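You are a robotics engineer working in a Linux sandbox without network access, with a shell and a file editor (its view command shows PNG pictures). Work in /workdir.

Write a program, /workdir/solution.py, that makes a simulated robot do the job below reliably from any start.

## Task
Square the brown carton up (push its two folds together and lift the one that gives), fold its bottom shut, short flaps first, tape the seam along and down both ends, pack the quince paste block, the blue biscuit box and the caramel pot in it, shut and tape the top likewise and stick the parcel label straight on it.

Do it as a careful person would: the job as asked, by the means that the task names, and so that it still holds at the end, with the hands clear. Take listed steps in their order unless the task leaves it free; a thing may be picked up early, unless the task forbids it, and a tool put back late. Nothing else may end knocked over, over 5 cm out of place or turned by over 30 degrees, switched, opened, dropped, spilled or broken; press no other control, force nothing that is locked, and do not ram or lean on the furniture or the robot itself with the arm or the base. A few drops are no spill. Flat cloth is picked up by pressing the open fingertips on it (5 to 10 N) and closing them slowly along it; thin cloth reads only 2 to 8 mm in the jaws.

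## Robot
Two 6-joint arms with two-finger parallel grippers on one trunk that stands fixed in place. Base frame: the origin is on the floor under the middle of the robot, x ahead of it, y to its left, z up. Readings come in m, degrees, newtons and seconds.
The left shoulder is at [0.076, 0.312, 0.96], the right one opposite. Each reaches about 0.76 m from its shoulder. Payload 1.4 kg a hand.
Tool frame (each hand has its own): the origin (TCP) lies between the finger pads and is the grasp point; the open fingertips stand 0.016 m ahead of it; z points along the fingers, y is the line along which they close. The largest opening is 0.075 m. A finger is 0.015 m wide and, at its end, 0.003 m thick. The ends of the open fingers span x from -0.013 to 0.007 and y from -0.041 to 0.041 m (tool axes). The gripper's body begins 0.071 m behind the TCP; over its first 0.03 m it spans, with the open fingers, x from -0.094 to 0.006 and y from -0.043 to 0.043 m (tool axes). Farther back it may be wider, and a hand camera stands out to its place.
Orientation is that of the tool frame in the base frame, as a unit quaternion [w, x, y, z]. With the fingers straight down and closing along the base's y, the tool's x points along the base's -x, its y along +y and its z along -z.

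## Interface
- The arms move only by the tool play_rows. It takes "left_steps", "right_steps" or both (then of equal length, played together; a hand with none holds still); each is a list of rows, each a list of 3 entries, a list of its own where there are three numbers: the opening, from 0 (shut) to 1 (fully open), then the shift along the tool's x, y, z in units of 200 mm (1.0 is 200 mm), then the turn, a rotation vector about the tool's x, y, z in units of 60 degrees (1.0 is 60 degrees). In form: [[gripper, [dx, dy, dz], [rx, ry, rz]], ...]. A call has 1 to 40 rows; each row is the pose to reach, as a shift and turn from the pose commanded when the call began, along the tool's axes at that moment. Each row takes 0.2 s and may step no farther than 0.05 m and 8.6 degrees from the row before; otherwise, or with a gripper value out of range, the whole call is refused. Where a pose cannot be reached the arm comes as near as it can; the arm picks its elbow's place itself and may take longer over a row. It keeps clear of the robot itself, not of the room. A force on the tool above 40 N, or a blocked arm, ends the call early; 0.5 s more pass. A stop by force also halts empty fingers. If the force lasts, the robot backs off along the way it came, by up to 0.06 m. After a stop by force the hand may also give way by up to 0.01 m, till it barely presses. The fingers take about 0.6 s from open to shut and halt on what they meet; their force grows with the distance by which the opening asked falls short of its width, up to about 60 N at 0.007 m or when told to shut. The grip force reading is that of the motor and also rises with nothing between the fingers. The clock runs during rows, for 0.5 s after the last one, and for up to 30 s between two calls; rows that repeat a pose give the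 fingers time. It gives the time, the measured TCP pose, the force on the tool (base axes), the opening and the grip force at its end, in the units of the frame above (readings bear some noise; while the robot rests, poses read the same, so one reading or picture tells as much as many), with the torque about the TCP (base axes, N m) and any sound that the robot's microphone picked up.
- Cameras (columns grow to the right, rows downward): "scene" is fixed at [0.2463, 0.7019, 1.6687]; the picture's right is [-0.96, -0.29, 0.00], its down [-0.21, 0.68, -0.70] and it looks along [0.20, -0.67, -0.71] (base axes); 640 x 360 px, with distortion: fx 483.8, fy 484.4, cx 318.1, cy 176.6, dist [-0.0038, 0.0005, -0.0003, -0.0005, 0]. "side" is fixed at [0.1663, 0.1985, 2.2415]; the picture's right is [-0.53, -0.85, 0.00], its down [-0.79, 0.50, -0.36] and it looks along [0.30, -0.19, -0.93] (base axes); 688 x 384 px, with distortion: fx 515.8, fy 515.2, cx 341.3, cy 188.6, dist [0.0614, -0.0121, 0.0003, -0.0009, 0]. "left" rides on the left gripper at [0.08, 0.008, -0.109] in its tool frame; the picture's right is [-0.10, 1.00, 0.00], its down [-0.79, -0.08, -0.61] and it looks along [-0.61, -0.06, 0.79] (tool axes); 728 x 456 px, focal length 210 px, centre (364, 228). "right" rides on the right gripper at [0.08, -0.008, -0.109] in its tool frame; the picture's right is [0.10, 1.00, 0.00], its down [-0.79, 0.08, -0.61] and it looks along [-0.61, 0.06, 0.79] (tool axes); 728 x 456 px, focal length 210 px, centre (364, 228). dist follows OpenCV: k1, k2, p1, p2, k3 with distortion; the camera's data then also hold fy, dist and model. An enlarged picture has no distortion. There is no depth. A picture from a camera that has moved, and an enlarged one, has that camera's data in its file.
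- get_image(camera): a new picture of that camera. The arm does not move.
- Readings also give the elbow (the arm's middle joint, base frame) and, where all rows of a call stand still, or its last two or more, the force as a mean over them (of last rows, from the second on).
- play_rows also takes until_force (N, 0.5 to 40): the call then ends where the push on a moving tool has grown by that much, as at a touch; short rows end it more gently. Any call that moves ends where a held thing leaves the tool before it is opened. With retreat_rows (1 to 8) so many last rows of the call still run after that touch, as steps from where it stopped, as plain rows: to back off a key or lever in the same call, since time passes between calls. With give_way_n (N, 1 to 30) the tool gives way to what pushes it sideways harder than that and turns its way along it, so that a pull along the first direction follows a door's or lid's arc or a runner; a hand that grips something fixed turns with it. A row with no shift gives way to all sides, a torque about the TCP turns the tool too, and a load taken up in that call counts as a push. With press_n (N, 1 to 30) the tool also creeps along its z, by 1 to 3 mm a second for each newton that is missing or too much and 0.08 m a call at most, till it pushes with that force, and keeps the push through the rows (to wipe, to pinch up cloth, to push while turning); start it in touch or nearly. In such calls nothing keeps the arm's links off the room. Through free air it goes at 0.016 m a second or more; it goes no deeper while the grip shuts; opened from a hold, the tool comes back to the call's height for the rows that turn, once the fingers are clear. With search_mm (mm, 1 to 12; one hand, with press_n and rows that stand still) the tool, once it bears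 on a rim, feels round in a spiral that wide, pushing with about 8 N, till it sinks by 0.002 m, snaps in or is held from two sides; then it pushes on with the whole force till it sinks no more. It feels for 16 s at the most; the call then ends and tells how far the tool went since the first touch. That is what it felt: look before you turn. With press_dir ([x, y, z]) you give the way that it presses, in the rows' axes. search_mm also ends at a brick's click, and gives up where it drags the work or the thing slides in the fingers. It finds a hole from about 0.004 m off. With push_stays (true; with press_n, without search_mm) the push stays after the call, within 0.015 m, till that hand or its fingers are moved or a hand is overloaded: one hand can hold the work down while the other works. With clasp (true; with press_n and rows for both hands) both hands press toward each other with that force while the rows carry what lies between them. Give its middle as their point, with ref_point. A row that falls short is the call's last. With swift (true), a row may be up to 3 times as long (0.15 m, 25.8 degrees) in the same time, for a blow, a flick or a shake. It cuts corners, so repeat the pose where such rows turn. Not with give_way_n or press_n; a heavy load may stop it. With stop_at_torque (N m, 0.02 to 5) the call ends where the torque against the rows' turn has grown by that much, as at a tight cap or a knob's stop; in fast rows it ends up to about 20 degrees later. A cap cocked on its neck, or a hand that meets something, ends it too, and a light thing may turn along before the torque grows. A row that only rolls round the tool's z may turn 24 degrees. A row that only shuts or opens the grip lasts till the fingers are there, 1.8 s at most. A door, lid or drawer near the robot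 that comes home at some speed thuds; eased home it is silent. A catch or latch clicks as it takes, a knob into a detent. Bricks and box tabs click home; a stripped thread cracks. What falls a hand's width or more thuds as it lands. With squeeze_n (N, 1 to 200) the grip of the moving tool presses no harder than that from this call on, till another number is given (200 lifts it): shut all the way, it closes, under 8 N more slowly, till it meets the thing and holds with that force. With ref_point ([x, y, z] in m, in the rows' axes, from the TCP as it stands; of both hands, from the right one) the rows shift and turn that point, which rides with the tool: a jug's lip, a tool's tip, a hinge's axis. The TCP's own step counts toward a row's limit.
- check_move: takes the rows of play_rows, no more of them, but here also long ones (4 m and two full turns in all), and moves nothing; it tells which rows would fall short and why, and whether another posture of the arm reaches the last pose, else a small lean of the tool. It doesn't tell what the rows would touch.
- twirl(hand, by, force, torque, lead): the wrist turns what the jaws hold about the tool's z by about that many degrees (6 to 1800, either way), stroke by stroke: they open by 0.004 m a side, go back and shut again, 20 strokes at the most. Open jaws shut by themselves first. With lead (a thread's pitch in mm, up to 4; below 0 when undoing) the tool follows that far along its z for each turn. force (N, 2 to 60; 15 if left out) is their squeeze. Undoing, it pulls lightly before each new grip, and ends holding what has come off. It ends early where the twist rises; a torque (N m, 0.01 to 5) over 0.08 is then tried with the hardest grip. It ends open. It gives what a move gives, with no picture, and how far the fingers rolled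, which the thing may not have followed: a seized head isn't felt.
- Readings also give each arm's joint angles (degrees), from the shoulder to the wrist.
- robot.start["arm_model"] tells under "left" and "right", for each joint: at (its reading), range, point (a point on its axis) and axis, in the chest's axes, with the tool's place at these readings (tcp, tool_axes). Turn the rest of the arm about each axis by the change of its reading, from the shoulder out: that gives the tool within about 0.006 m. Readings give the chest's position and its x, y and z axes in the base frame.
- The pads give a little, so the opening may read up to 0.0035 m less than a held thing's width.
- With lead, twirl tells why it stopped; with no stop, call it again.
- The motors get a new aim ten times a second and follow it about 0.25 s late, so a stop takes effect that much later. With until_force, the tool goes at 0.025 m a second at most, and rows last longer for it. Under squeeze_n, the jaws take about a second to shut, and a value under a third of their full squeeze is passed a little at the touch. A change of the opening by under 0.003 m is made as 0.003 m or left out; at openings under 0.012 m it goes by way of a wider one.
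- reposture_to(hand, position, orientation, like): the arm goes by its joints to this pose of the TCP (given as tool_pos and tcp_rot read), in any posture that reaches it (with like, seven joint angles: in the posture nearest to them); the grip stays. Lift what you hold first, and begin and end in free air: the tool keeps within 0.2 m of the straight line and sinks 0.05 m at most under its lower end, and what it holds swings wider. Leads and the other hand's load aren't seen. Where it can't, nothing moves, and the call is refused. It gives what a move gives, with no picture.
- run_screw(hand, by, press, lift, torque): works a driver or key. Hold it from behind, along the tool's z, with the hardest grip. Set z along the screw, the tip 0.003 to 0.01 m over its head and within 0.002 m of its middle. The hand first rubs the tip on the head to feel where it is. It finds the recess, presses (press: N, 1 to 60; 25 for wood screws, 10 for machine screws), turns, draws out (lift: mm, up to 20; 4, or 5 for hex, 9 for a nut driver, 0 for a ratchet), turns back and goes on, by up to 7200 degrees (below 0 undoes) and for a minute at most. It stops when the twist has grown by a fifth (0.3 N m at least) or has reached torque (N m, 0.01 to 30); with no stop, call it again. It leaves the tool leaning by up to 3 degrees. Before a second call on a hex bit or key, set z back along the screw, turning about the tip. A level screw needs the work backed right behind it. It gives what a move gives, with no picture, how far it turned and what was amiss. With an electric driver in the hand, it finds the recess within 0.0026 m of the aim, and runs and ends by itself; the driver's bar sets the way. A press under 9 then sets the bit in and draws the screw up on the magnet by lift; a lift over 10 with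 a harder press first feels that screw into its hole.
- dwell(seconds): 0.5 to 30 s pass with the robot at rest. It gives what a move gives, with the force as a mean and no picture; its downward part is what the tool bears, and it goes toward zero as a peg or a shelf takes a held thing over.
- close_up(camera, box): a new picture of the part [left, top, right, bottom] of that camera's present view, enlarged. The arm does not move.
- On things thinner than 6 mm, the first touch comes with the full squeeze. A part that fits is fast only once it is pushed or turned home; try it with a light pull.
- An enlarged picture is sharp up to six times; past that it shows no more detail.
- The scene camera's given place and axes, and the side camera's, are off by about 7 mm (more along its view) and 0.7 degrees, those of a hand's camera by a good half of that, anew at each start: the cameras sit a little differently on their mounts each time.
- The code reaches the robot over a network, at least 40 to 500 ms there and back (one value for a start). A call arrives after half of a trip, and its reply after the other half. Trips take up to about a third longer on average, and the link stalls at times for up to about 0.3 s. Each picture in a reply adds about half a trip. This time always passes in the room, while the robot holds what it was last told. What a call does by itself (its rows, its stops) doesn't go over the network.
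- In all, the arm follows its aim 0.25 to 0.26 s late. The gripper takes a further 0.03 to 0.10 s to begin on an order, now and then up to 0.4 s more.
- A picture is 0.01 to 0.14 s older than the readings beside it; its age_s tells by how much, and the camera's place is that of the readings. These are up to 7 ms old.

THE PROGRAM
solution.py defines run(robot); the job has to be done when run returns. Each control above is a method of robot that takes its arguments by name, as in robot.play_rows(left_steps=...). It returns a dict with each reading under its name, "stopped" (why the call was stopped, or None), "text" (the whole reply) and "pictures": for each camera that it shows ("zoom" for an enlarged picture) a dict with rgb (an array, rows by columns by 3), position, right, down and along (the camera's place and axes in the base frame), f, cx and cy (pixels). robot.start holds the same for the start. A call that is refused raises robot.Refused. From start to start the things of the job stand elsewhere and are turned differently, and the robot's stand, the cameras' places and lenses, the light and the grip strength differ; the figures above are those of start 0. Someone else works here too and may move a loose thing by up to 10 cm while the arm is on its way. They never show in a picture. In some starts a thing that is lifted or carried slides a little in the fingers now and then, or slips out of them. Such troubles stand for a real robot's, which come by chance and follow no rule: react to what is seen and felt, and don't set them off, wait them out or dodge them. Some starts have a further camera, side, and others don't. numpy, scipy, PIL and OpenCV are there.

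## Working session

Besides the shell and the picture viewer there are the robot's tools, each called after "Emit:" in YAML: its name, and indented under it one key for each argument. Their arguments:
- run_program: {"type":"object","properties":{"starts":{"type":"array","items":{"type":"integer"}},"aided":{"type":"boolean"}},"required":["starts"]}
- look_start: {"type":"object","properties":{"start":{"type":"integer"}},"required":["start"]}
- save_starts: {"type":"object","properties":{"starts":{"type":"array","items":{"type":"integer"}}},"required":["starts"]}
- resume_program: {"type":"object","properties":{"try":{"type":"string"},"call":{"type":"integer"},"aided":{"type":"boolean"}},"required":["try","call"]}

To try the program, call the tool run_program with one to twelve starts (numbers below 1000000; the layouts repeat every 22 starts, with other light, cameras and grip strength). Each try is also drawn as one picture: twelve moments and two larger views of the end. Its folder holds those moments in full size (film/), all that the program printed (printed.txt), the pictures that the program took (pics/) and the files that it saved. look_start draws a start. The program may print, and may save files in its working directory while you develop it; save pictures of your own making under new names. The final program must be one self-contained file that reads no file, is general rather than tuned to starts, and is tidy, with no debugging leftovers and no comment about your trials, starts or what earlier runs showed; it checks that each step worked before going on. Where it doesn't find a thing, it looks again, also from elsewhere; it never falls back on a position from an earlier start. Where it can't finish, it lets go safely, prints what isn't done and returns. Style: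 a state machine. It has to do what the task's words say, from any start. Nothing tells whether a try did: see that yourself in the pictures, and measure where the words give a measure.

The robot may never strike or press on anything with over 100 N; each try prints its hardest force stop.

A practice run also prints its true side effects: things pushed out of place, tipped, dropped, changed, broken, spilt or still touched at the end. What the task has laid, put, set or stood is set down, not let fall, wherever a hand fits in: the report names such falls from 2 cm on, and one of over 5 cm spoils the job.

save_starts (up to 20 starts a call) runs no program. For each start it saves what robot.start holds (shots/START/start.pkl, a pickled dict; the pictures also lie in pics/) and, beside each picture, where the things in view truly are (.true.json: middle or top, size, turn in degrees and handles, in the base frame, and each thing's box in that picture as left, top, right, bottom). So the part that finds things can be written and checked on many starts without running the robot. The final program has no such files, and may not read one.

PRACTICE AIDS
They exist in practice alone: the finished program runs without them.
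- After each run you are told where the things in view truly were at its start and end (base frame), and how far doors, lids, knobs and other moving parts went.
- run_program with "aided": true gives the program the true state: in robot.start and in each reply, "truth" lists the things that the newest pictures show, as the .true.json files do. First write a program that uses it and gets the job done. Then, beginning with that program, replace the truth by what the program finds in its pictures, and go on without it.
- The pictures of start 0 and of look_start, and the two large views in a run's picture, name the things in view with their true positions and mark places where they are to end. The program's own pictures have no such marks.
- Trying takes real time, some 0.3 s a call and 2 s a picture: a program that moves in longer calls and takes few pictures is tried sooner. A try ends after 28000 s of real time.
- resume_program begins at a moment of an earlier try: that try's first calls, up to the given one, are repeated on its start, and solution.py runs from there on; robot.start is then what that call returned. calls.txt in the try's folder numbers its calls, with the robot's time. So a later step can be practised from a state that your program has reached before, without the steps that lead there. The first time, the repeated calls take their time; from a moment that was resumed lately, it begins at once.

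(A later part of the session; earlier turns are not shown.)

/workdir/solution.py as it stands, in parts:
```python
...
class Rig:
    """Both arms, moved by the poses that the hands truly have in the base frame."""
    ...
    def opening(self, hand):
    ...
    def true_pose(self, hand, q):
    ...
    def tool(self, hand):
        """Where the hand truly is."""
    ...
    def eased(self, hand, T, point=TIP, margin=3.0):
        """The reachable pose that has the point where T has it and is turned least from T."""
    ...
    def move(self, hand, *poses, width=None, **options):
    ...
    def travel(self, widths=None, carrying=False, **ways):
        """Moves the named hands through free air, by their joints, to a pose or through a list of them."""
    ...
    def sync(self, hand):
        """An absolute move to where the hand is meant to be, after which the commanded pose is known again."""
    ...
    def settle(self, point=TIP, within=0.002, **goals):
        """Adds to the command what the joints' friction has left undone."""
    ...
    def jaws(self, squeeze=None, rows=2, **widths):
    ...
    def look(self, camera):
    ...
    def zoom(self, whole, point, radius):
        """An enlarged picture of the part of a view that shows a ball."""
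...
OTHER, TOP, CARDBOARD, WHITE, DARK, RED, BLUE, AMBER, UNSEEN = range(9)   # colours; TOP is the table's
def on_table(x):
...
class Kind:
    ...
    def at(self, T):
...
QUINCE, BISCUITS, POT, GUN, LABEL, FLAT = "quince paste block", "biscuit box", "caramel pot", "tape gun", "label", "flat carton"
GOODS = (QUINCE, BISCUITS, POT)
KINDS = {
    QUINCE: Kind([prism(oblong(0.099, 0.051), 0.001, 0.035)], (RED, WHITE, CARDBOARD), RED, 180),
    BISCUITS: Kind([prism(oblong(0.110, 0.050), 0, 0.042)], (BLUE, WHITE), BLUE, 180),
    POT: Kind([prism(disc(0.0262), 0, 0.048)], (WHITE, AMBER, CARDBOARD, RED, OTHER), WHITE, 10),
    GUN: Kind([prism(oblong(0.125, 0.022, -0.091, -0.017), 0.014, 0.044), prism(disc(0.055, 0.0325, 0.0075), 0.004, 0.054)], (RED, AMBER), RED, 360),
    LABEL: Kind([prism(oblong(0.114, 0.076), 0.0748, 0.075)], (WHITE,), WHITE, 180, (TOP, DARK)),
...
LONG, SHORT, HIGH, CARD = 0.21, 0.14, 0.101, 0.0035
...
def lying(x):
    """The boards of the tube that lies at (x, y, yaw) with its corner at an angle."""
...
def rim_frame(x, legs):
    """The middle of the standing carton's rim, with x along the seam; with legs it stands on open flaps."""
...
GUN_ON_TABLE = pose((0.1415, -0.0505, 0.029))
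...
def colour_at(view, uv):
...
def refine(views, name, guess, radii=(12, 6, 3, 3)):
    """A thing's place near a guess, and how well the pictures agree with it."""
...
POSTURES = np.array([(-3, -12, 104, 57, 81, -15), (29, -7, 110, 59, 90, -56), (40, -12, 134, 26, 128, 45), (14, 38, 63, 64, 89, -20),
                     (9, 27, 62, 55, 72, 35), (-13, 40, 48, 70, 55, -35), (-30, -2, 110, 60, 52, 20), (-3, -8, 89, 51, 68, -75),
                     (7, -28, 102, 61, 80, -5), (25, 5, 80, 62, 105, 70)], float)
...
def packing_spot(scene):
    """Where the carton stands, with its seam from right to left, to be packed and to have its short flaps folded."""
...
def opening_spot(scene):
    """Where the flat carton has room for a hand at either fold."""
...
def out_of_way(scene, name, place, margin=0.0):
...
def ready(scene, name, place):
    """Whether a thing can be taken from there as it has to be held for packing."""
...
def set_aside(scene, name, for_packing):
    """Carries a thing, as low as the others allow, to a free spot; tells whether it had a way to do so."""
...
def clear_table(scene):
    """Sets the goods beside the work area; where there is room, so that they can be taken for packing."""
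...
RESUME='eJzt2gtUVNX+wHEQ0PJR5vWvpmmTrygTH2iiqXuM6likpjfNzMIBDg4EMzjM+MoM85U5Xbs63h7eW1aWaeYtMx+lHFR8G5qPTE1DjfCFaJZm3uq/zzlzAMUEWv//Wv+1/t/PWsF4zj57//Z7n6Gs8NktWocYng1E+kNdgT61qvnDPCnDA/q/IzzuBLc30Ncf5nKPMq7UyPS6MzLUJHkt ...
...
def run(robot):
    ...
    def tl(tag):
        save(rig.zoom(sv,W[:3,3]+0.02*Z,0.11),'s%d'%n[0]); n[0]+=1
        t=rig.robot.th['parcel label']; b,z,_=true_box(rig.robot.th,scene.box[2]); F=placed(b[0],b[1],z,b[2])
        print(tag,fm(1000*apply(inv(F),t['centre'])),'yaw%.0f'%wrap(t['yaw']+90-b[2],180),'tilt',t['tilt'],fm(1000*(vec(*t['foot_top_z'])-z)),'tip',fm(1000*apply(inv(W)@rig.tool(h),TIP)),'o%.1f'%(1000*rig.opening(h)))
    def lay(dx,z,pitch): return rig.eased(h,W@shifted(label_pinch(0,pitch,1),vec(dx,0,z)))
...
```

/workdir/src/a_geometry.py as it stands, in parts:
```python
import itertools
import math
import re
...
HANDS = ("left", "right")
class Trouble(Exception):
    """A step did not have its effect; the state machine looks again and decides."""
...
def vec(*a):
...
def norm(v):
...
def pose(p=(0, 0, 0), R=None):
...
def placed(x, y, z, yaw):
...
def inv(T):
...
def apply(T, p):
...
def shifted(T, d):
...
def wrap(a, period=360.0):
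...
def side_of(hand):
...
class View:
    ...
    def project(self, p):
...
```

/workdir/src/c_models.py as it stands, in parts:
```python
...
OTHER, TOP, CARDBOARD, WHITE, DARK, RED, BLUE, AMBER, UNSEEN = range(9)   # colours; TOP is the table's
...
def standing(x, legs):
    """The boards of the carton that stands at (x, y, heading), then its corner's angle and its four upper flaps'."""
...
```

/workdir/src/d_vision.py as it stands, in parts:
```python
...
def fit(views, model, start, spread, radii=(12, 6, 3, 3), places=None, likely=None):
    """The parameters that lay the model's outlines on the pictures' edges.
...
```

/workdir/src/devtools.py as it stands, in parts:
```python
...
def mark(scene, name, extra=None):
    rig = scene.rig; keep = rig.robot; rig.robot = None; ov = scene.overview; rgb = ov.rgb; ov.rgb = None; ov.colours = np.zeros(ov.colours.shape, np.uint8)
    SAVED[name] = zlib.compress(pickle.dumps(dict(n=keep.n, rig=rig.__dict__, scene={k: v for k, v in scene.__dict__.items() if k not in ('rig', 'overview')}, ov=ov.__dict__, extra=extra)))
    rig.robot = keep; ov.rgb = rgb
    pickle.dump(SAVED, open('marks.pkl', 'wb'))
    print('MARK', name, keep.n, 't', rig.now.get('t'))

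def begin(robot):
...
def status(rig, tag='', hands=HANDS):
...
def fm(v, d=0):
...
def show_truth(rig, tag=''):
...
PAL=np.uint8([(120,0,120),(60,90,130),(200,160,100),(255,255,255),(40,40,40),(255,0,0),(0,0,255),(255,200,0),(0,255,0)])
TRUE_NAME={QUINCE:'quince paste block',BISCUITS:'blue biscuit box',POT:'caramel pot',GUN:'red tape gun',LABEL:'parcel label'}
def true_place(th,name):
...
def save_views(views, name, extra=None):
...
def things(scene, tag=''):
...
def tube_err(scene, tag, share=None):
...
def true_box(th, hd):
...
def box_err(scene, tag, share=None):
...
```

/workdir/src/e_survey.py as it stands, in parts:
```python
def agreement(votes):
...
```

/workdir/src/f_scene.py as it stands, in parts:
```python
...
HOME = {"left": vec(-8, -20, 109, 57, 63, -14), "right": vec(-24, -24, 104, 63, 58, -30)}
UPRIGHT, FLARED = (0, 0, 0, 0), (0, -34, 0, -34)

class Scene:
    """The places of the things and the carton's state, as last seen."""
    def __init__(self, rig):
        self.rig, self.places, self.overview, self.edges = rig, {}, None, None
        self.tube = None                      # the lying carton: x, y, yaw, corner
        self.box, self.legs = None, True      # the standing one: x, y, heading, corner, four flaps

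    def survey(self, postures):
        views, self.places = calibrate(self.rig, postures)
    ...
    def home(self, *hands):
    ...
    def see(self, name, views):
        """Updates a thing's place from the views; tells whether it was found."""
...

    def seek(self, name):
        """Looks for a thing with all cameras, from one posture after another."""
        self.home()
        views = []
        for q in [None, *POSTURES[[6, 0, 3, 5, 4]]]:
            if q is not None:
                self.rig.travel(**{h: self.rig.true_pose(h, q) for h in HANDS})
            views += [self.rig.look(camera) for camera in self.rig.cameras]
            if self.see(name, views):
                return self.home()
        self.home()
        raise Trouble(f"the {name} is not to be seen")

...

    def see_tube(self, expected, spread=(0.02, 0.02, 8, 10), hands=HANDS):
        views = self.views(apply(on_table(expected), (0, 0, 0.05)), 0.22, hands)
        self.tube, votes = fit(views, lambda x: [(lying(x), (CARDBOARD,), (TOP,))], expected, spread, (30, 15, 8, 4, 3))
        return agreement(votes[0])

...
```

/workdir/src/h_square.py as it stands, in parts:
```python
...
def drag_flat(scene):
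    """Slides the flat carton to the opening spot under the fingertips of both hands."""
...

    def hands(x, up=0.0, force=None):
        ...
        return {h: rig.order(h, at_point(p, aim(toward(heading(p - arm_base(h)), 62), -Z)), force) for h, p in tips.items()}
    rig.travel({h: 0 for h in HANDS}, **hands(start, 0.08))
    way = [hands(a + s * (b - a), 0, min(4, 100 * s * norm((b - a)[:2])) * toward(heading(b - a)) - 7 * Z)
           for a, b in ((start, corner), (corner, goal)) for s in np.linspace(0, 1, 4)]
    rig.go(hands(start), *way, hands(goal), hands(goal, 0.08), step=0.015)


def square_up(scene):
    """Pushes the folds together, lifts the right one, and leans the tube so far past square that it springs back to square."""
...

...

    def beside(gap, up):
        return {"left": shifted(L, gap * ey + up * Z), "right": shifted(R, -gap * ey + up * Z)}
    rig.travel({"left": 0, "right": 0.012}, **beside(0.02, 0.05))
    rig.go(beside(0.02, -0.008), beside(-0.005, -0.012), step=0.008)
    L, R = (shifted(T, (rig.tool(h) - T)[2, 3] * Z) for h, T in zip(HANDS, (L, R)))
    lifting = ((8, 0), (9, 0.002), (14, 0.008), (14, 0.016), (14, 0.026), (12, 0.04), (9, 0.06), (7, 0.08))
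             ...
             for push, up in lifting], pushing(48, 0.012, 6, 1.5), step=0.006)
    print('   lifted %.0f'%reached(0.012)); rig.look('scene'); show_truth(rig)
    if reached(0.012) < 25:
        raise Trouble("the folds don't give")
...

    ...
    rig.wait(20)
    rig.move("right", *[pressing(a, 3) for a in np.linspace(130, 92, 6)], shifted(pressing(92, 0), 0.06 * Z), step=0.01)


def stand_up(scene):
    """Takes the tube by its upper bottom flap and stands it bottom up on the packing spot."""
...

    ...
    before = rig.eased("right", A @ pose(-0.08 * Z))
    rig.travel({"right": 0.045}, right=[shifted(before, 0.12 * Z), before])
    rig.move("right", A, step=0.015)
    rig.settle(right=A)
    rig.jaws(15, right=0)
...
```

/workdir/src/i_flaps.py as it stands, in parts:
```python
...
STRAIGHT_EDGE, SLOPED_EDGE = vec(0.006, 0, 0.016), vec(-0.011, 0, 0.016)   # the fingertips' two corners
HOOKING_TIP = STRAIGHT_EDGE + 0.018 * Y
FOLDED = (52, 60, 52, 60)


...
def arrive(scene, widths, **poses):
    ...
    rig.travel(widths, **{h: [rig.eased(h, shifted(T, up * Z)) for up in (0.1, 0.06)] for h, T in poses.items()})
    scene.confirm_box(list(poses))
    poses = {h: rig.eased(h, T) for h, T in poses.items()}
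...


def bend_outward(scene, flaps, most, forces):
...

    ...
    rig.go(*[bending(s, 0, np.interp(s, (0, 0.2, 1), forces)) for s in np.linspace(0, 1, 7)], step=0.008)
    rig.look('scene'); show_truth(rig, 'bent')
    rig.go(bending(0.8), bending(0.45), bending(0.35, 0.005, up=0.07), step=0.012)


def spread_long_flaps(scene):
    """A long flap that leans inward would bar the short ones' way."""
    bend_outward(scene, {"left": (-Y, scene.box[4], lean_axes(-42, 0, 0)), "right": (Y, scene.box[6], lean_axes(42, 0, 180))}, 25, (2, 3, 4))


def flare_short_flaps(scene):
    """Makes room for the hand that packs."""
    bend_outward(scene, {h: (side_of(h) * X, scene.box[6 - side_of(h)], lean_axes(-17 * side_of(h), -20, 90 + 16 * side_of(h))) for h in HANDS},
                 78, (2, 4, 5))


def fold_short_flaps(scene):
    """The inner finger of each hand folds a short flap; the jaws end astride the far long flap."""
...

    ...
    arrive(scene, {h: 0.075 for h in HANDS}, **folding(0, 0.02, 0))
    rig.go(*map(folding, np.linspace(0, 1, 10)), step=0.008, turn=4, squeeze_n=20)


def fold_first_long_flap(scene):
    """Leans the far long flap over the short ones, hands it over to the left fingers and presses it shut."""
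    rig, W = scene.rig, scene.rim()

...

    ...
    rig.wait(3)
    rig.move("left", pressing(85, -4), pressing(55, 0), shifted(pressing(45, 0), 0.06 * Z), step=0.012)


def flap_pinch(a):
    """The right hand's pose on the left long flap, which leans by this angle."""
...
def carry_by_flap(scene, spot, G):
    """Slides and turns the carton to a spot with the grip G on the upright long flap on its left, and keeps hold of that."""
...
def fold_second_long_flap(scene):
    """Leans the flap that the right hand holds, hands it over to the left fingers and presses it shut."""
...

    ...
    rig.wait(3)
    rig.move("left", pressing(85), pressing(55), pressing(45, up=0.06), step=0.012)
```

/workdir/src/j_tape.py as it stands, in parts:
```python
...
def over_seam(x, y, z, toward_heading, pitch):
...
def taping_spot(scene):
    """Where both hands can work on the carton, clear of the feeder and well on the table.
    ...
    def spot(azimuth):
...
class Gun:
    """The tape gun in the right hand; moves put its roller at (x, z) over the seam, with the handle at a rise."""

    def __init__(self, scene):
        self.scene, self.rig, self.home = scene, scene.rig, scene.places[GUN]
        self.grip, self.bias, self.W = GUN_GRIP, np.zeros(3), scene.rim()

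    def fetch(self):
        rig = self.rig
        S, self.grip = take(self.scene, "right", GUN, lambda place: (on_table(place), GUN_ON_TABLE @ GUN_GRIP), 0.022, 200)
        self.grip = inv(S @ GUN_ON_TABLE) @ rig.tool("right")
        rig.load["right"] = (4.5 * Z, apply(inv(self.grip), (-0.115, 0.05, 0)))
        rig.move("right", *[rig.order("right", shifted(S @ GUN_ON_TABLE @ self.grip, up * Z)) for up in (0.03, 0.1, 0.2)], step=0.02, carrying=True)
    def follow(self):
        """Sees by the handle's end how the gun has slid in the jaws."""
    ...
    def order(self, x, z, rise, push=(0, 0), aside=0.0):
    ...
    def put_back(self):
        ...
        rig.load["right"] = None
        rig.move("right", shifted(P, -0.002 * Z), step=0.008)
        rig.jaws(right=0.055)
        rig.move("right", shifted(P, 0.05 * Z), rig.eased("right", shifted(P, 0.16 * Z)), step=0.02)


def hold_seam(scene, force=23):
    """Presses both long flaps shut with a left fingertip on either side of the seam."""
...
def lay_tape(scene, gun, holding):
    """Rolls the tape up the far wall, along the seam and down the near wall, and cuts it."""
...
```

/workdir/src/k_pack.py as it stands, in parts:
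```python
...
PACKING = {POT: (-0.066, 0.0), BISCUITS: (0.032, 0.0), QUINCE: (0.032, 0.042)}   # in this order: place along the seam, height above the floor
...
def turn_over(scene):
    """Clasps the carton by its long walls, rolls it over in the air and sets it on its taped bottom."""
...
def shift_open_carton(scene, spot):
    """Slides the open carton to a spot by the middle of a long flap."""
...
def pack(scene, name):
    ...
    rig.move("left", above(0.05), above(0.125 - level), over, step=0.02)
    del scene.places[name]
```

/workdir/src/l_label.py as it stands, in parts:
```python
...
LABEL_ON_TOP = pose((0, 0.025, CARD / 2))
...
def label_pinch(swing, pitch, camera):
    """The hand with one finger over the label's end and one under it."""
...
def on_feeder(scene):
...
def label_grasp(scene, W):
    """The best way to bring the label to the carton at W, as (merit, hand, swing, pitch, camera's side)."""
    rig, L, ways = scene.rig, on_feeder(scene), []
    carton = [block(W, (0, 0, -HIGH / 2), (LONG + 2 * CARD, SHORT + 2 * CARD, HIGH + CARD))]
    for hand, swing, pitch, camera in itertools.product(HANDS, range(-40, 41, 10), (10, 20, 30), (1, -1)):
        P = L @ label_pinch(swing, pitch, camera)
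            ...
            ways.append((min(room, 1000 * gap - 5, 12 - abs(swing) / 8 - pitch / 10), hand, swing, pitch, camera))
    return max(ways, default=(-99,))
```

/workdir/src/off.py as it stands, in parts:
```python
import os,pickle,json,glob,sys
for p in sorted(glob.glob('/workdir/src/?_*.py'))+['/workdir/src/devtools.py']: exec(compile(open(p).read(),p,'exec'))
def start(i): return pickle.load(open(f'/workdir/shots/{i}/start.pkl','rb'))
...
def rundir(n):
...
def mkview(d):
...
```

```bash
cd /workdir/src; cat > /tmp/p4.py <<'E'
exec(open('/workdir/src/off.py').read())
H=[(0,0,0,0),(0,-34,0,-34),(0,50,0,50),(50,86,0,86),(50,86,50,86),(90,90,90,90)]
for r,names in ((57,None),(64,None),(65,None),(66,None),(67,None),(73,None)):
  for f in sorted(glob.glob(rundir(r)+'/v*.pkl')):
    V,th=pickle.load(open(f,'rb'))
    if len(V)<3: continue
    V=[mkview(d) for d in V]
    try: t,z,tilt=true_box(th,90)
    except Exception: continue
    if tilt>5: continue
    if abs(wrap(t[2]-90,180))>45: t,z,tilt=true_box(th,0)
    legs=z>0.88; out=[]; t0=time.time()
    for h in H:
        x,v=fit(V,lambda x:[(standing(x,legs),(CARDBOARD,),(TOP,WHITE))],vec(*t[:4],*h)+vec(.008,-.008,2,0,0,0,0,0),(0.02,0.02,8,3,8,8,8,8),(30,15,8,4,3))
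        out.append((agreement(v[0]),x))
    b=max(out,key=lambda o:o[0])
    print(r,f[-7:-4],fm(t[4:]),'->',fm(b[1][4:]),fm([o[0] for o in out],2),'%.1fs'%(time.time()-t0))
E
python3 /tmp/p4.py
```

```text
64 206 (90,90,90,90) -> (88,90,94,84) (0.64,0.50,0.68,0.68,0.91,0.92) 0.2s
65 210 (90,90,90,90) -> (86,90,86,90) (0.31,0.26,0.32,0.31,0.46,0.57) 0.2s
65 229 (4,-0,1,1) -> (2,1,1,1) (0.96,0.85,0.78,0.72,0.73,0.45) 0.2s
66 244 (4,0,-1,1) -> (5,-2,3,-2) (0.92,0.83,0.75,0.47,0.41,0.37) 0.2s
66 248 (4,0,-1,1) -> (4,-1,-1,1) (0.94,0.71,0.50,0.26,0.24,0.22) 0.2s
66 256 (4,-33,-1,-36) -> (5,-35,5,-37) (0.91,0.96,0.71,0.63,0.65,0.33) 0.2s
66 343 (4,-33,-1,-36) -> (5,-34,-1,-37) (0.93,0.96,0.72,0.68,0.68,0.34) 0.2s
66 347 (4,-33,-1,-36) -> (4,-31,-0,-37) (0.73,0.85,0.74,0.64,0.59,0.41) 0.2s
67 248 (4,0,-1,1) -> (3,-3,4,-1) (0.90,0.87,0.77,0.53,0.36,0.48) 0.2s
67 257 (-2,0,-4,1) -> (-3,-0,-3,-1) (0.96,0.72,0.62,0.37,0.32,0.28) 0.2s
67 266 (-2,-37,-4,-38) -> (-1,-17,-3,-4) (0.93,0.93,0.77,0.47,0.41,0.32) 0.2s
67 352 (-2,-37,-4,-38) -> (-1,-32,-3,-32) (0.93,0.94,0.78,0.67,0.62,0.32) 0.2s
67 356 (-2,-37,-4,-38) -> (-2,-36,-3,-35) (0.76,0.89,0.81,0.66,0.30,0.36) 0.2s
67 374 (49,87,-3,87) -> (49,86,-3,86) (0.56,0.55,0.66,0.94,0.86,0.80) 0.2s
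67 402 (48,86,1,87) -> (48,86,2,86) (0.81,0.76,0.86,0.97,0.70,0.59) 0.2s
73 400 (49,87,50,87) -> (50,86,53,84) (0.71,0.54,0.72,0.77,0.96,0.82) 0.2s
73 493 (90,90,90,90) -> (90,89,87,89) (0.71,0.53,0.73,0.74,0.95,0.97) 0.2s
```

```bash
cd /workdir/src; cat >> l_label.py <<'E'


def stick_label(scene):
    """One hand draws the label off its feeder and lays it on the carton; the other presses it down."""
    rig, W = scene.rig, scene.rim() @ LABEL_ON_TOP
    hand, swing, pitch, camera = label_grasp(scene, scene.rim())
    other, L, G = HANDS[hand == "left"], on_feeder(scene), label_pinch(swing, pitch, camera)

    def holding(frame, x, z, pitch=pitch):
        return rig.eased(hand, frame @ shifted(label_pinch(swing, pitch, camera), vec(x, 0, z)))

    def pressing(x, z, force=0.0, y=0.0):
        return rig.order(other, W @ over_seam(x, y, z, -70 * side_of(other), 55), -force * Z, STRAIGHT_EDGE)
    before = L @ G @ pose(-0.04 * Z)
    rig.travel({hand: 0.035}, **{hand: [rig.eased(hand, shifted(before, up * Z)) for up in (0.14, 0.07)]})
    scene.confirm(LABEL, hand)
    rig.move(hand, before, step=0.02)
    rig.settle(**{hand: before})
    rig.move(hand, L @ G, step=0.01)
    rig.settle(**{hand: L @ G})
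    rig.jaws(20, **{hand: 0})
    rig.move(hand, holding(L, -0.004, 0.012), holding(L, -0.02, 0.045), holding(L, -0.04, 0.135), step=0.012, carrying=True)
    rig.move(hand, holding(W, 0.012, 0.11, 10), holding(W, 0.012, 0.07, 10), carrying=True)
    rig.settle(**{hand: holding(W, 0.012, 0.07, 10)})
    if refine([rig.zoom(scene.overview, L[:3, 3], 0.12)], LABEL, scene.places[LABEL])[1] > 0.6:
        raise Trouble("the label is still on its feeder")
    rig.move(hand, holding(W, 0.008, 0.035, 10), holding(W, 0, 0.012, 15), step=0.006)
    rig.settle(**{hand: holding(W, 0, 0.012, 15)})
    rig.travel({other: 0.03}, **{other: [pressing(0.026, 0.1), pressing(0.026, 0.03)]})
    rig.settle(**{other: pressing(0.026, 0.03)})
    rig.move(other, pressing(0.026, 0), pressing(0.026, 0, 8), step=0.008)
    rig.jaws(**{hand: 0.012})
    rig.move(hand, holding(W, -0.02, 0.012, 15), holding(W, -0.05, 0.018, 15), holding(W, -0.06, 0.1, 15), step=0.008)
    scene.home(hand)
    rig.move(other, *[pressing(x, z, force, y) for y in (0, 0.022, -0.022) for x, z, force in
                      ((0.03, 0.008, 0), (0.03, 0, 8), (-0.032, 0, 8), (-0.032, 0.015, 0))][1:], pressing(0, 0.08), step=0.01)


def label_on_top(scene, views):
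    """By how much the label is askew on the carton, or None if it isn't seen there."""
    W, kind = scene.rim() @ LABEL_ON_TOP, KINDS[LABEL]
    x, votes = fit(views, lambda x: [(kind.at(W @ placed(x[0], x[1], -0.075, x[2]))[0], (WHITE,), (CARDBOARD, AMBER, OTHER))],
                   np.zeros(3), (0.02, 0.02, 15), (20, 12, 6, 3))
    print('   label', fm(x * (1000, 1000, 1), 1), '%.2f' % agreement(votes[0]))
    return abs(x[2]) if agreement(votes[0]) > 0.6 else None
E
python3 - <<'E'
import re
def sub(p,a,b,n=1):
    s=open(p).read(); assert a in s,(p,a); open(p,'w').write(s.replace(a,b) if n==0 else s.replace(a,b,n))
sub('l_label.py','(10, 20, 30), (1, -1)','(10, 20, 30, 40), (1, -1)')
sub('l_label.py','as (merit, hand, swing, pitch, camera\'s side)','as (hand, swing, pitch, camera\'s side)')
sub('l_label.py','    return max(ways, default=(-99,))','''    if not ways:
        raise Trouble("the label is out of reach")
    return max(ways)[1:]''')
sub('a_geometry.py','import itertools\n','import collections\nimport itertools\n')
# scene
s=open('f_scene.py').read()
a=s.index('    def see_tube'); 
s=s[:a]+'''    def fit_carton(self, views, expected):
        """The lying tube's or the standing carton's values near the expected ones, and how well the pictures agree."""
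        if len(expected) == 4:
            x, votes = fit(views, lambda x: [(lying(x), (CARDBOARD,), (TOP,))], expected, (0.025, 0.025, 9, 10), (30, 15, 8, 4, 3))
        else:
            x, votes = fit(views, lambda x: [(standing(x, self.legs), (CARDBOARD,), (TOP, WHITE))], expected,
                           (0.02, 0.02, 8, 3, 8, 8, 8, 8), (30, 15, 8, 4, 3))
        return x, agreement(votes[0])

    def carton_views(self, hands=HANDS, wider=0.0):
        if self.box is None:
            return self.views(apply(on_table(self.tube), (0, 0, 0.05)), 0.22 + wider, hands)
        return self.views(self.rim()[:3, 3] - 0.04 * Z, 0.19 + wider, hands)

    def find_carton(self):
        """Sees where the carton is and how far it is folded; returns the views."""
        known = self.tube if self.box is None else self.box
        shapes = [known] + ([vec(*known[:3], corner) for corner in (2, 45, 90)] if self.box is None else
                            [vec(*known[:4], *flaps) for flaps in (UPRIGHT, (0, 50, 0, 50), ONE_FOLDED, FOLDED, SHUT)])
        self.home()
        views = self.carton_views()
        for attempt, posture in enumerate([None, None, *POSTURES[[8, 1, 4]]]):
            if posture is not None:
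                self.rig.travel(**{h: self.rig.true_pose(h, posture) for h in HANDS})
            if attempt:
                views = self.carton_views(wider=0.13) + views[1:]
            moves = itertools.product(*[np.arange(-0.12, 0.13, 0.04)] * 2, (-25, 0, 25)) if attempt else [(0, 0, 0)]
            fits = [(*self.fit_carton(views[:3], shape + np.pad(move, (0, len(shape) - 3))), shape is known) for move in moves for shape in shapes]
            x, share = self.fit_carton(views, max(fits, key=lambda f: f[1] + 0.04 * f[2])[0])
            if share > (0.7 if attempt else 0.85):
                self.tube, self.box = (x, None) if self.box is None else (None, x)
                self.share = share, attempt
                if posture is not None:
                    self.home()
                return views
        raise Trouble("the carton is not to be seen")

    def confirm_carton(self, hands):
        """Makes sure, while these hands are on their way to it, that the carton is where it was seen."""
        known = self.tube if self.box is None else self.box
        seen, share = self.fit_carton(self.carton_views(hands), known)
        print('   confirm', fm((seen - known)[:3] * (1000, 1000, 1)), '%.2f' % share)
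        if norm((seen - known)[:2]) > 0.012 or abs(seen[2] - known[2]) > 6:
            raise Trouble("the carton has moved")

    def rim(self):
        return rim_frame(self.box, self.legs)
'''
s=s.replace('UPRIGHT, FLARED = (0, 0, 0, 0), (0, -34, 0, -34)','UPRIGHT, ONE_FOLDED, FOLDED, SHUT = (0, 0, 0, 0), (50, 86, 0, 86), (50, 86, 50, 86), (90, 90, 90, 90)')
s=s.replace('''    def seek(self, name):''','''    def confirm(self, name, hand):
        """Makes sure, while the hand is on its way to it, that a thing is where it was seen."""
        known = self.places[name]
        if not self.see(name, self.views(on_table(known)[:3, 3] + 0.05 * Z, 0.18, [hand])):
            self.seek(name)
        elif norm((self.places[name] - known)[:2]) < 0.012:
            print('   confirm', name, fm((self.places[name] - known) * (1000, 1000, 1)))
            self.places[name] = known
            return
        raise Trouble(f"the {name} has moved")

    def seek(self, name):''')
s=s.replace("        self.box, self.legs = None, True      # the standing one: x, y, heading, corner, four flaps\n",
"        self.box, self.legs = None, True      # the standing one: x, y, heading, corner, four flaps\n        self.gun_home = None                  # where the gun belongs, while it is away\n")
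open('f_scene.py','w').write(s)
for p in ('i_flaps.py','k_pack.py'): sub(p,'confirm_box','confirm_carton',0)
sub('i_flaps.py','FOLDED = (52, 60, 52, 60)\n','')
sub('i_flaps.py','''                 78, (2, 4, 5))
''','''                 78, (2, 4, 5))
    scene.box[[5, 7]] = -34
''')
sub('i_flaps.py','''25, (2, 3, 4))
''','''25, (2, 3, 4))
    scene.box[[4, 6]] = -3
''')
sub('i_flaps.py',"    rig.look('scene'); show_truth(rig, 'bent')\n",'')
sub('i_flaps.py',"""shifted(pressing(45, 0), 0.06 * Z), step=0.012)
""","""shifted(pressing(45, 0), 0.06 * Z), step=0.012)
    scene.box[4:] = ONE_FOLDED
""")
sub('i_flaps.py',"""pressing(45, up=0.06), step=0.012)
""","""pressing(45, up=0.06), step=0.012)
    scene.box[4:] = FOLDED
""")
sub('i_flaps.py',"""step=0.008, turn=4, squeeze_n=20)
""","""step=0.008, turn=4, squeeze_n=20)
    heights = [apply(inv(W) @ rig.tool(h), STRAIGHT_EDGE)[2] for h in HANDS]
    print('   shorts', fm(1000 * np.array(heights)))
    if max(heights) > 0.03:
        raise Trouble("a short flap doesn't go down")
""")
s=open('h_square.py').read()
s=s.replace("; rig.look('scene'); show_truth(rig)","")
s=s.replace("""    rig.travel({h: 0 for h in HANDS}, **hands(start, 0.08))
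""","""    rig.travel({h: 0 for h in HANDS}, **hands(start, 0.08))
    scene.confirm_carton(HANDS)
""")
s=s.replace("""hands(goal, 0.08), step=0.015)
""","""hands(goal, 0.08), step=0.015)
    scene.tube = goal
""")
s=s.replace("""**beside(0.02, 0.05))
""","""**beside(0.02, 0.05))
    scene.confirm_carton(HANDS)
""")
s=s.replace("""shifted(pressing(92, 0), 0.06 * Z), step=0.01)
""","""shifted(pressing(92, 0), 0.06 * Z), step=0.01)
    scene.tube = vec(*scene.tube[:3], 90)
""")
s=s.replace("""right=[shifted(before, 0.12 * Z), before])
""","""right=[shifted(before, 0.12 * Z), before])
    scene.confirm_carton(["right"])
""")
s=s.replace("""step=0.008)
    rig.jaws(right=0.03)
""","""step=0.008)
    scene.tube, scene.box = None, vec(*packing_spot(scene), square, *UPRIGHT)
    rig.jaws(right=0.03)
""")
open('h_square.py','w').write(s)
# tape
s=open('j_tape.py').read()
s=s.replace("""        self.scene, self.rig, self.home = scene, scene.rig, scene.places[GUN]
""","""        self.scene, self.rig = scene, scene.rig
""")
s=s.replace("""        self.grip = inv(S @ GUN_ON_TABLE) @ rig.tool("right")
""","""        if self.scene.gun_home is None:
            self.scene.gun_home = self.scene.places[GUN]
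        self.grip = inv(S @ GUN_ON_TABLE) @ rig.tool("right")
""")
s=s.replace("""        rig = self.rig
        P = on_table(self.home) @ GUN_ON_TABLE @ self.grip
""","""        rig, scene = self.rig, self.scene
        P = on_table(scene.gun_home) @ GUN_ON_TABLE @ self.grip
""")
s=s.replace("""rig.eased("right", shifted(P, 0.16 * Z)), step=0.02)
""","""rig.eased("right", shifted(P, 0.16 * Z)), step=0.02)
        scene.places[GUN], scene.gun_home = scene.gun_home, None
""")
s+='''

def tape_seam(scene, gun):
    """Fetches the gun, tapes the seam while the left hand holds it shut, and puts the gun back."""
    gun.fetch()
    scene.rig.travel(carrying=True, right=gun.order(0.12, 0.03, 50, aside=-0.15))
    gun.follow()
    holding = hold_seam(scene)
    scene.box[4:] = SHUT
    scene.box[:3] = scene.fit_carton(scene.carton_views(["left"]), scene.box)[0][:3]
    lay_tape(scene, gun, holding)
    print()
    gun.put_back()


def taped(scene, views):
    """Whether the pictures show tape all along the seam and down the near end."""
    W, near = scene.rim(), -LONG / 2 - CARD
    places = [(x, CARD / 2) for x in np.linspace(-0.092, 0.092, 10)] + [(near, z) for z in (-0.012, -0.028)]
    shares = []
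    for x, z in places:
        patch = apply(W, [[(x, y, z) for y in np.linspace(-0.012, 0.012, 7)]])
        facing = [view for view in views if z > 0 or apply(inv(W), view.T[:3, 3])[0] < near - 0.06]
        shares.append(max((np.mean(colour_at(view, view.project(patch)) == AMBER) for view in facing), default=0))
    print('   taped', fm(shares, 1))
    return min(shares) > 0.5
'''
open('j_tape.py','w').write(s)
# pack
sub('k_pack.py','''    del scene.places[name]
''','''    del scene.places[name]
    kind, view = KINDS[name], rig.look("left")
    lid = [[(along + x, y, 2 * CARD - HIGH + level + kind.size[2]) for x in np.linspace(-0.4, 0.4, 9) * kind.size[0] for y in (-0.015, 0, 0.015)]]
    found = colour_at(view, view.project(apply(scene.rim(), lid)))
    print('   in', name, np.bincount(found.ravel(), minlength=9))
''')
E
cat > z_job.py <<'E'


# ================================================================ the job


def near(place, spot, distance, degrees):
    return norm((place - spot[:len(place)])[:2]) < distance and abs(wrap(place[2] - spot[2])) < degrees


class Job:
    """The state machine. A working state does one step; "inspect" then looks at the carton and names the next state."""

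    def __init__(self, robot):
        self.rig = Rig(robot)
        self.scene = Scene(self.rig)
        self.gun = None
        self.done = []
        self.tries = collections.Counter()

    def work(self, state="survey"):
        while state != "finished":
            self.tries[state, len(self.done)] += 1
            if self.tries[state, len(self.done)] > (40 if state == "inspect" else 4):
                break
            try:
                state = getattr(self, state)() or "inspect"
            except (Trouble, self.rig.robot.Refused) as trouble:
                print(f"{state}: {trouble}")
                self.let_go()
                state = "survey" if state == "survey" else "inspect"
        print("The job is done." if state == "finished" else f"Stopped at '{state}'.")

    def let_go(self):
        """Takes both hands off the work; the gun goes back to its place."""
        rig = self.rig
        for h in HANDS:
            rig.cmd[h] = rig.tool(h)
        armed = self.gun is not None and rig.load["right"] is not None and rig.opening("right") > 0.015
        rig.load["right"] = rig.load["right"] if armed else None
        for h in HANDS:
            try:
                rig.sync(h)
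                if h == "right" and armed:
                    rig.move(h, rig.order(h, shifted(rig.cmd[h], 0.08 * Z)), step=0.015)
                    self.gun.put_back()
                else:
                    rig.jaws(**{h: min(0.075, rig.opening(h) + 0.015)})
                    back = shifted(rig.cmd[h] @ pose(-0.06 * Z), 0.02 * Z)
                    rig.move(h, rig.eased(h, back), rig.eased(h, shifted(back, max(0.0, 1.02 - back[2, 3]) * Z)), step=0.015)
            except (Trouble, rig.robot.Refused) as trouble:
                print(f"letting go: {trouble}")
        self.gun, rig.load["right"] = None, None

    # ---- states that look

    def survey(self):
        self.scene.survey(POSTURES)
        for name in (*GOODS, GUN, LABEL):
            if name not in self.scene.places:
                self.scene.seek(name)
        return "clear"

    def inspect(self):
        scene = self.scene
        views = scene.find_carton()
        if scene.box is None:
            if not all(out_of_way(scene, name, scene.places[name]) for name in GOODS):
                return "clear"
            if 83 < scene.tube[3] < 98:
                return "stand"
            return "square" if near(scene.tube, opening_spot(scene), 0.025, 8) else "drag"
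        end = "bottom" if scene.legs else "top"
        first, second = scene.box[4] > 32, scene.box[6] > 32
        if first and second:
            if f"{end} taped" not in self.done:
                if not (self.tries["tape", len(self.done)] and taped(scene, views)):
                    return "tape"
                self.done.append(f"{end} taped")
            if scene.legs:
                return "turn"
            return "label" if label_on_top(scene, views) is None else "finished"
        if first:
            return "second_flap"
        if not near(scene.box, packing_spot(scene), 0.025, 10):
            return "place"
        if max(scene.box[[4, 6]]) > 4 and not self.tries["spread", len(self.done)]:
            return "spread"
        if not scene.legs and any(name not in self.done for name in GOODS):
            return "pack" if "flared" in self.done else "flare"
        return "first_flaps"

    # ---- states that work

    def clear(self):
        clear_table(self.scene)

    def drag(self):
        drag_flat(self.scene)

    def square(self):
        square_up(self.scene)

    def stand(self):
        stand_up(self.scene)

    def place(self):
        shift_open_carton(self.scene, packing_spot(self.scene))

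    def spread(self):
        spread_long_flaps(self.scene)

    def flare(self):
        if not self.tries["spread", len(self.done)]:
            spread_long_flaps(self.scene)
        flare_short_flaps(self.scene)
        self.done.append("flared")

    def first_flaps(self):
        fold_short_flaps(self.scene)
        fold_first_long_flap(self.scene)

    def second_flap(self):
        carry_by_flap(self.scene, taping_spot(self.scene), flap_pinch(self.scene.box[6]))
        fold_second_long_flap(self.scene)

    def tape(self):
        self.gun = Gun(self.scene)
        tape_seam(self.scene, self.gun)
        self.gun = None

    def turn(self):
        turn_over(self.scene)

    def pack(self):
        name = next(name for name in PACKING if name not in self.done)
        if not ready(self.scene, name, self.scene.places[name]):
            set_aside(self.scene, name, True)
        pack(self.scene, name)
        self.done.append(name)

    def label(self):
        stick_label(self.scene)


def run(robot):
    Job(robot).work()
E
cat > x8.py <<'E'
import builtins
LOG=open('log.txt','w',buffering=1)
def print(*a,**k): builtins.print(*a,**k,file=LOG)
say=builtins.print
def report(job):
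    scene,rig=job.scene,job.rig; th=rig.robot.fresh
    try:
        if scene.box is None: tube_err(scene,'  ',scene.share[0])
        else: box_err(scene,'  ',scene.share[0])
        if scene.share[1]: print('   (wide search %d)'%scene.share[1])
        if scene.box is not None:
            b,z,_=true_box(th,scene.box[2]); F=placed(b[0],b[1],z,b[2])
            if job.done and job.done[-1] in GOODS:
                print('   goods',*[n[0]+fm(1000*apply(inv(F),t['centre']))+'y%.0f t%.0f'%(wrap(t['yaw']-b[2],180),t['tilt']) for n in job.done if n in GOODS for t in [rig.robot.th.get(TRUE_NAME[n])] if t])
            if 'top taped' in job.done and 'parcel label' in th:
                t=th['parcel label']; print('   true label',fm(1000*apply(inv(F),t['centre'])),'yaw%.0f'%wrap(t['yaw']+90-b[2],180),'tilt',t['tilt'],fm(1000*(vec(*t['foot_top_z'])-z)))
    except Exception as e: print('   report failed',repr(e))
class Stop(Exception): pass
def run(robot):
    scene,rig,extra=begin(robot)
    job=Job.__new__(Job); job.rig,job.scene,job.gun,job.done,job.tries=rig,scene,None,[],collections.Counter(); state='survey'; trail=[]
    if extra: state,job.done,job.tries=extra
    if RESUME and not hasattr(scene,'gun_home'): scene.gun_home=None
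    def wrap_state(name):
        f=getattr(job,name)
        def g():
            if name!='inspect':
                tries=job.tries.copy(); tries[name,len(job.done)]-=1
                if scene.overview is not None: mark(scene,'%s%d'%(name,rig.robot.n),(name,job.done,tries))
                if name in STOP_AT and trail: raise Stop()
                trail.append(name)
            try: r=f()
            except (Trouble,robot.Refused) as e:
                trail.append('!%d[%s]'%(rig.robot.n,str(e)[:60])); status(rig,'\n   at trouble'); save_views([rig.look('scene')],'t%03d'%rig.robot.n,dict(rig.robot.th)); show_truth(rig); raise
            if name=='inspect': report(job)
            if name in ('survey','clear'): things(scene,'  ')
            return r
        setattr(job,name,g)
    for n,f in list(Job.__dict__.items()):
        if callable(f) and n not in ('__init__','work','let_go'): wrap_state(n)
    try: job.work(state)
    except Stop: pass
    except Exception: traceback.print_exc(file=LOG); trail.append('CRASH')
    say(' '.join(trail)); say(job.done)
STOP_AT=()
E
python3 - <<'E'
p='/workdir/src/devtools.py'; s=open(p).read()
s=s.replace("print('MARK', name, keep.n, 't', rig.now.get('t'))","print('MARK', name, 't%.0f' % rig.now.get('t'))")
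open(p,'w').write(s)
E
python3 mk.py x8.py; python3 -m pyflakes ../solution.py 2>/dev/null | head
```

```text
(no output)
```

```bash
cd /workdir/src; python3 - <<'E'
p='j_tape.py'; s=open(p).read()
s=s.replace("""    scene.box[:3] = scene.fit_carton(scene.carton_views(["left"]), scene.box)[0][:3]
""","""    seen = scene.fit_carton(scene.carton_views(["left"]), scene.box)[0]
    box_err(scene, '   held'); print('   seen', fm((seen - scene.box)[:3] * (1000, 1000, 1)))
    if norm((seen - scene.box)[:2]) > 0.009:
        scene.box[:3] = seen[:3]
""")
open(p,'w').write(s)
E
python3 mk.py x8.py
```

```text
(no output)
```

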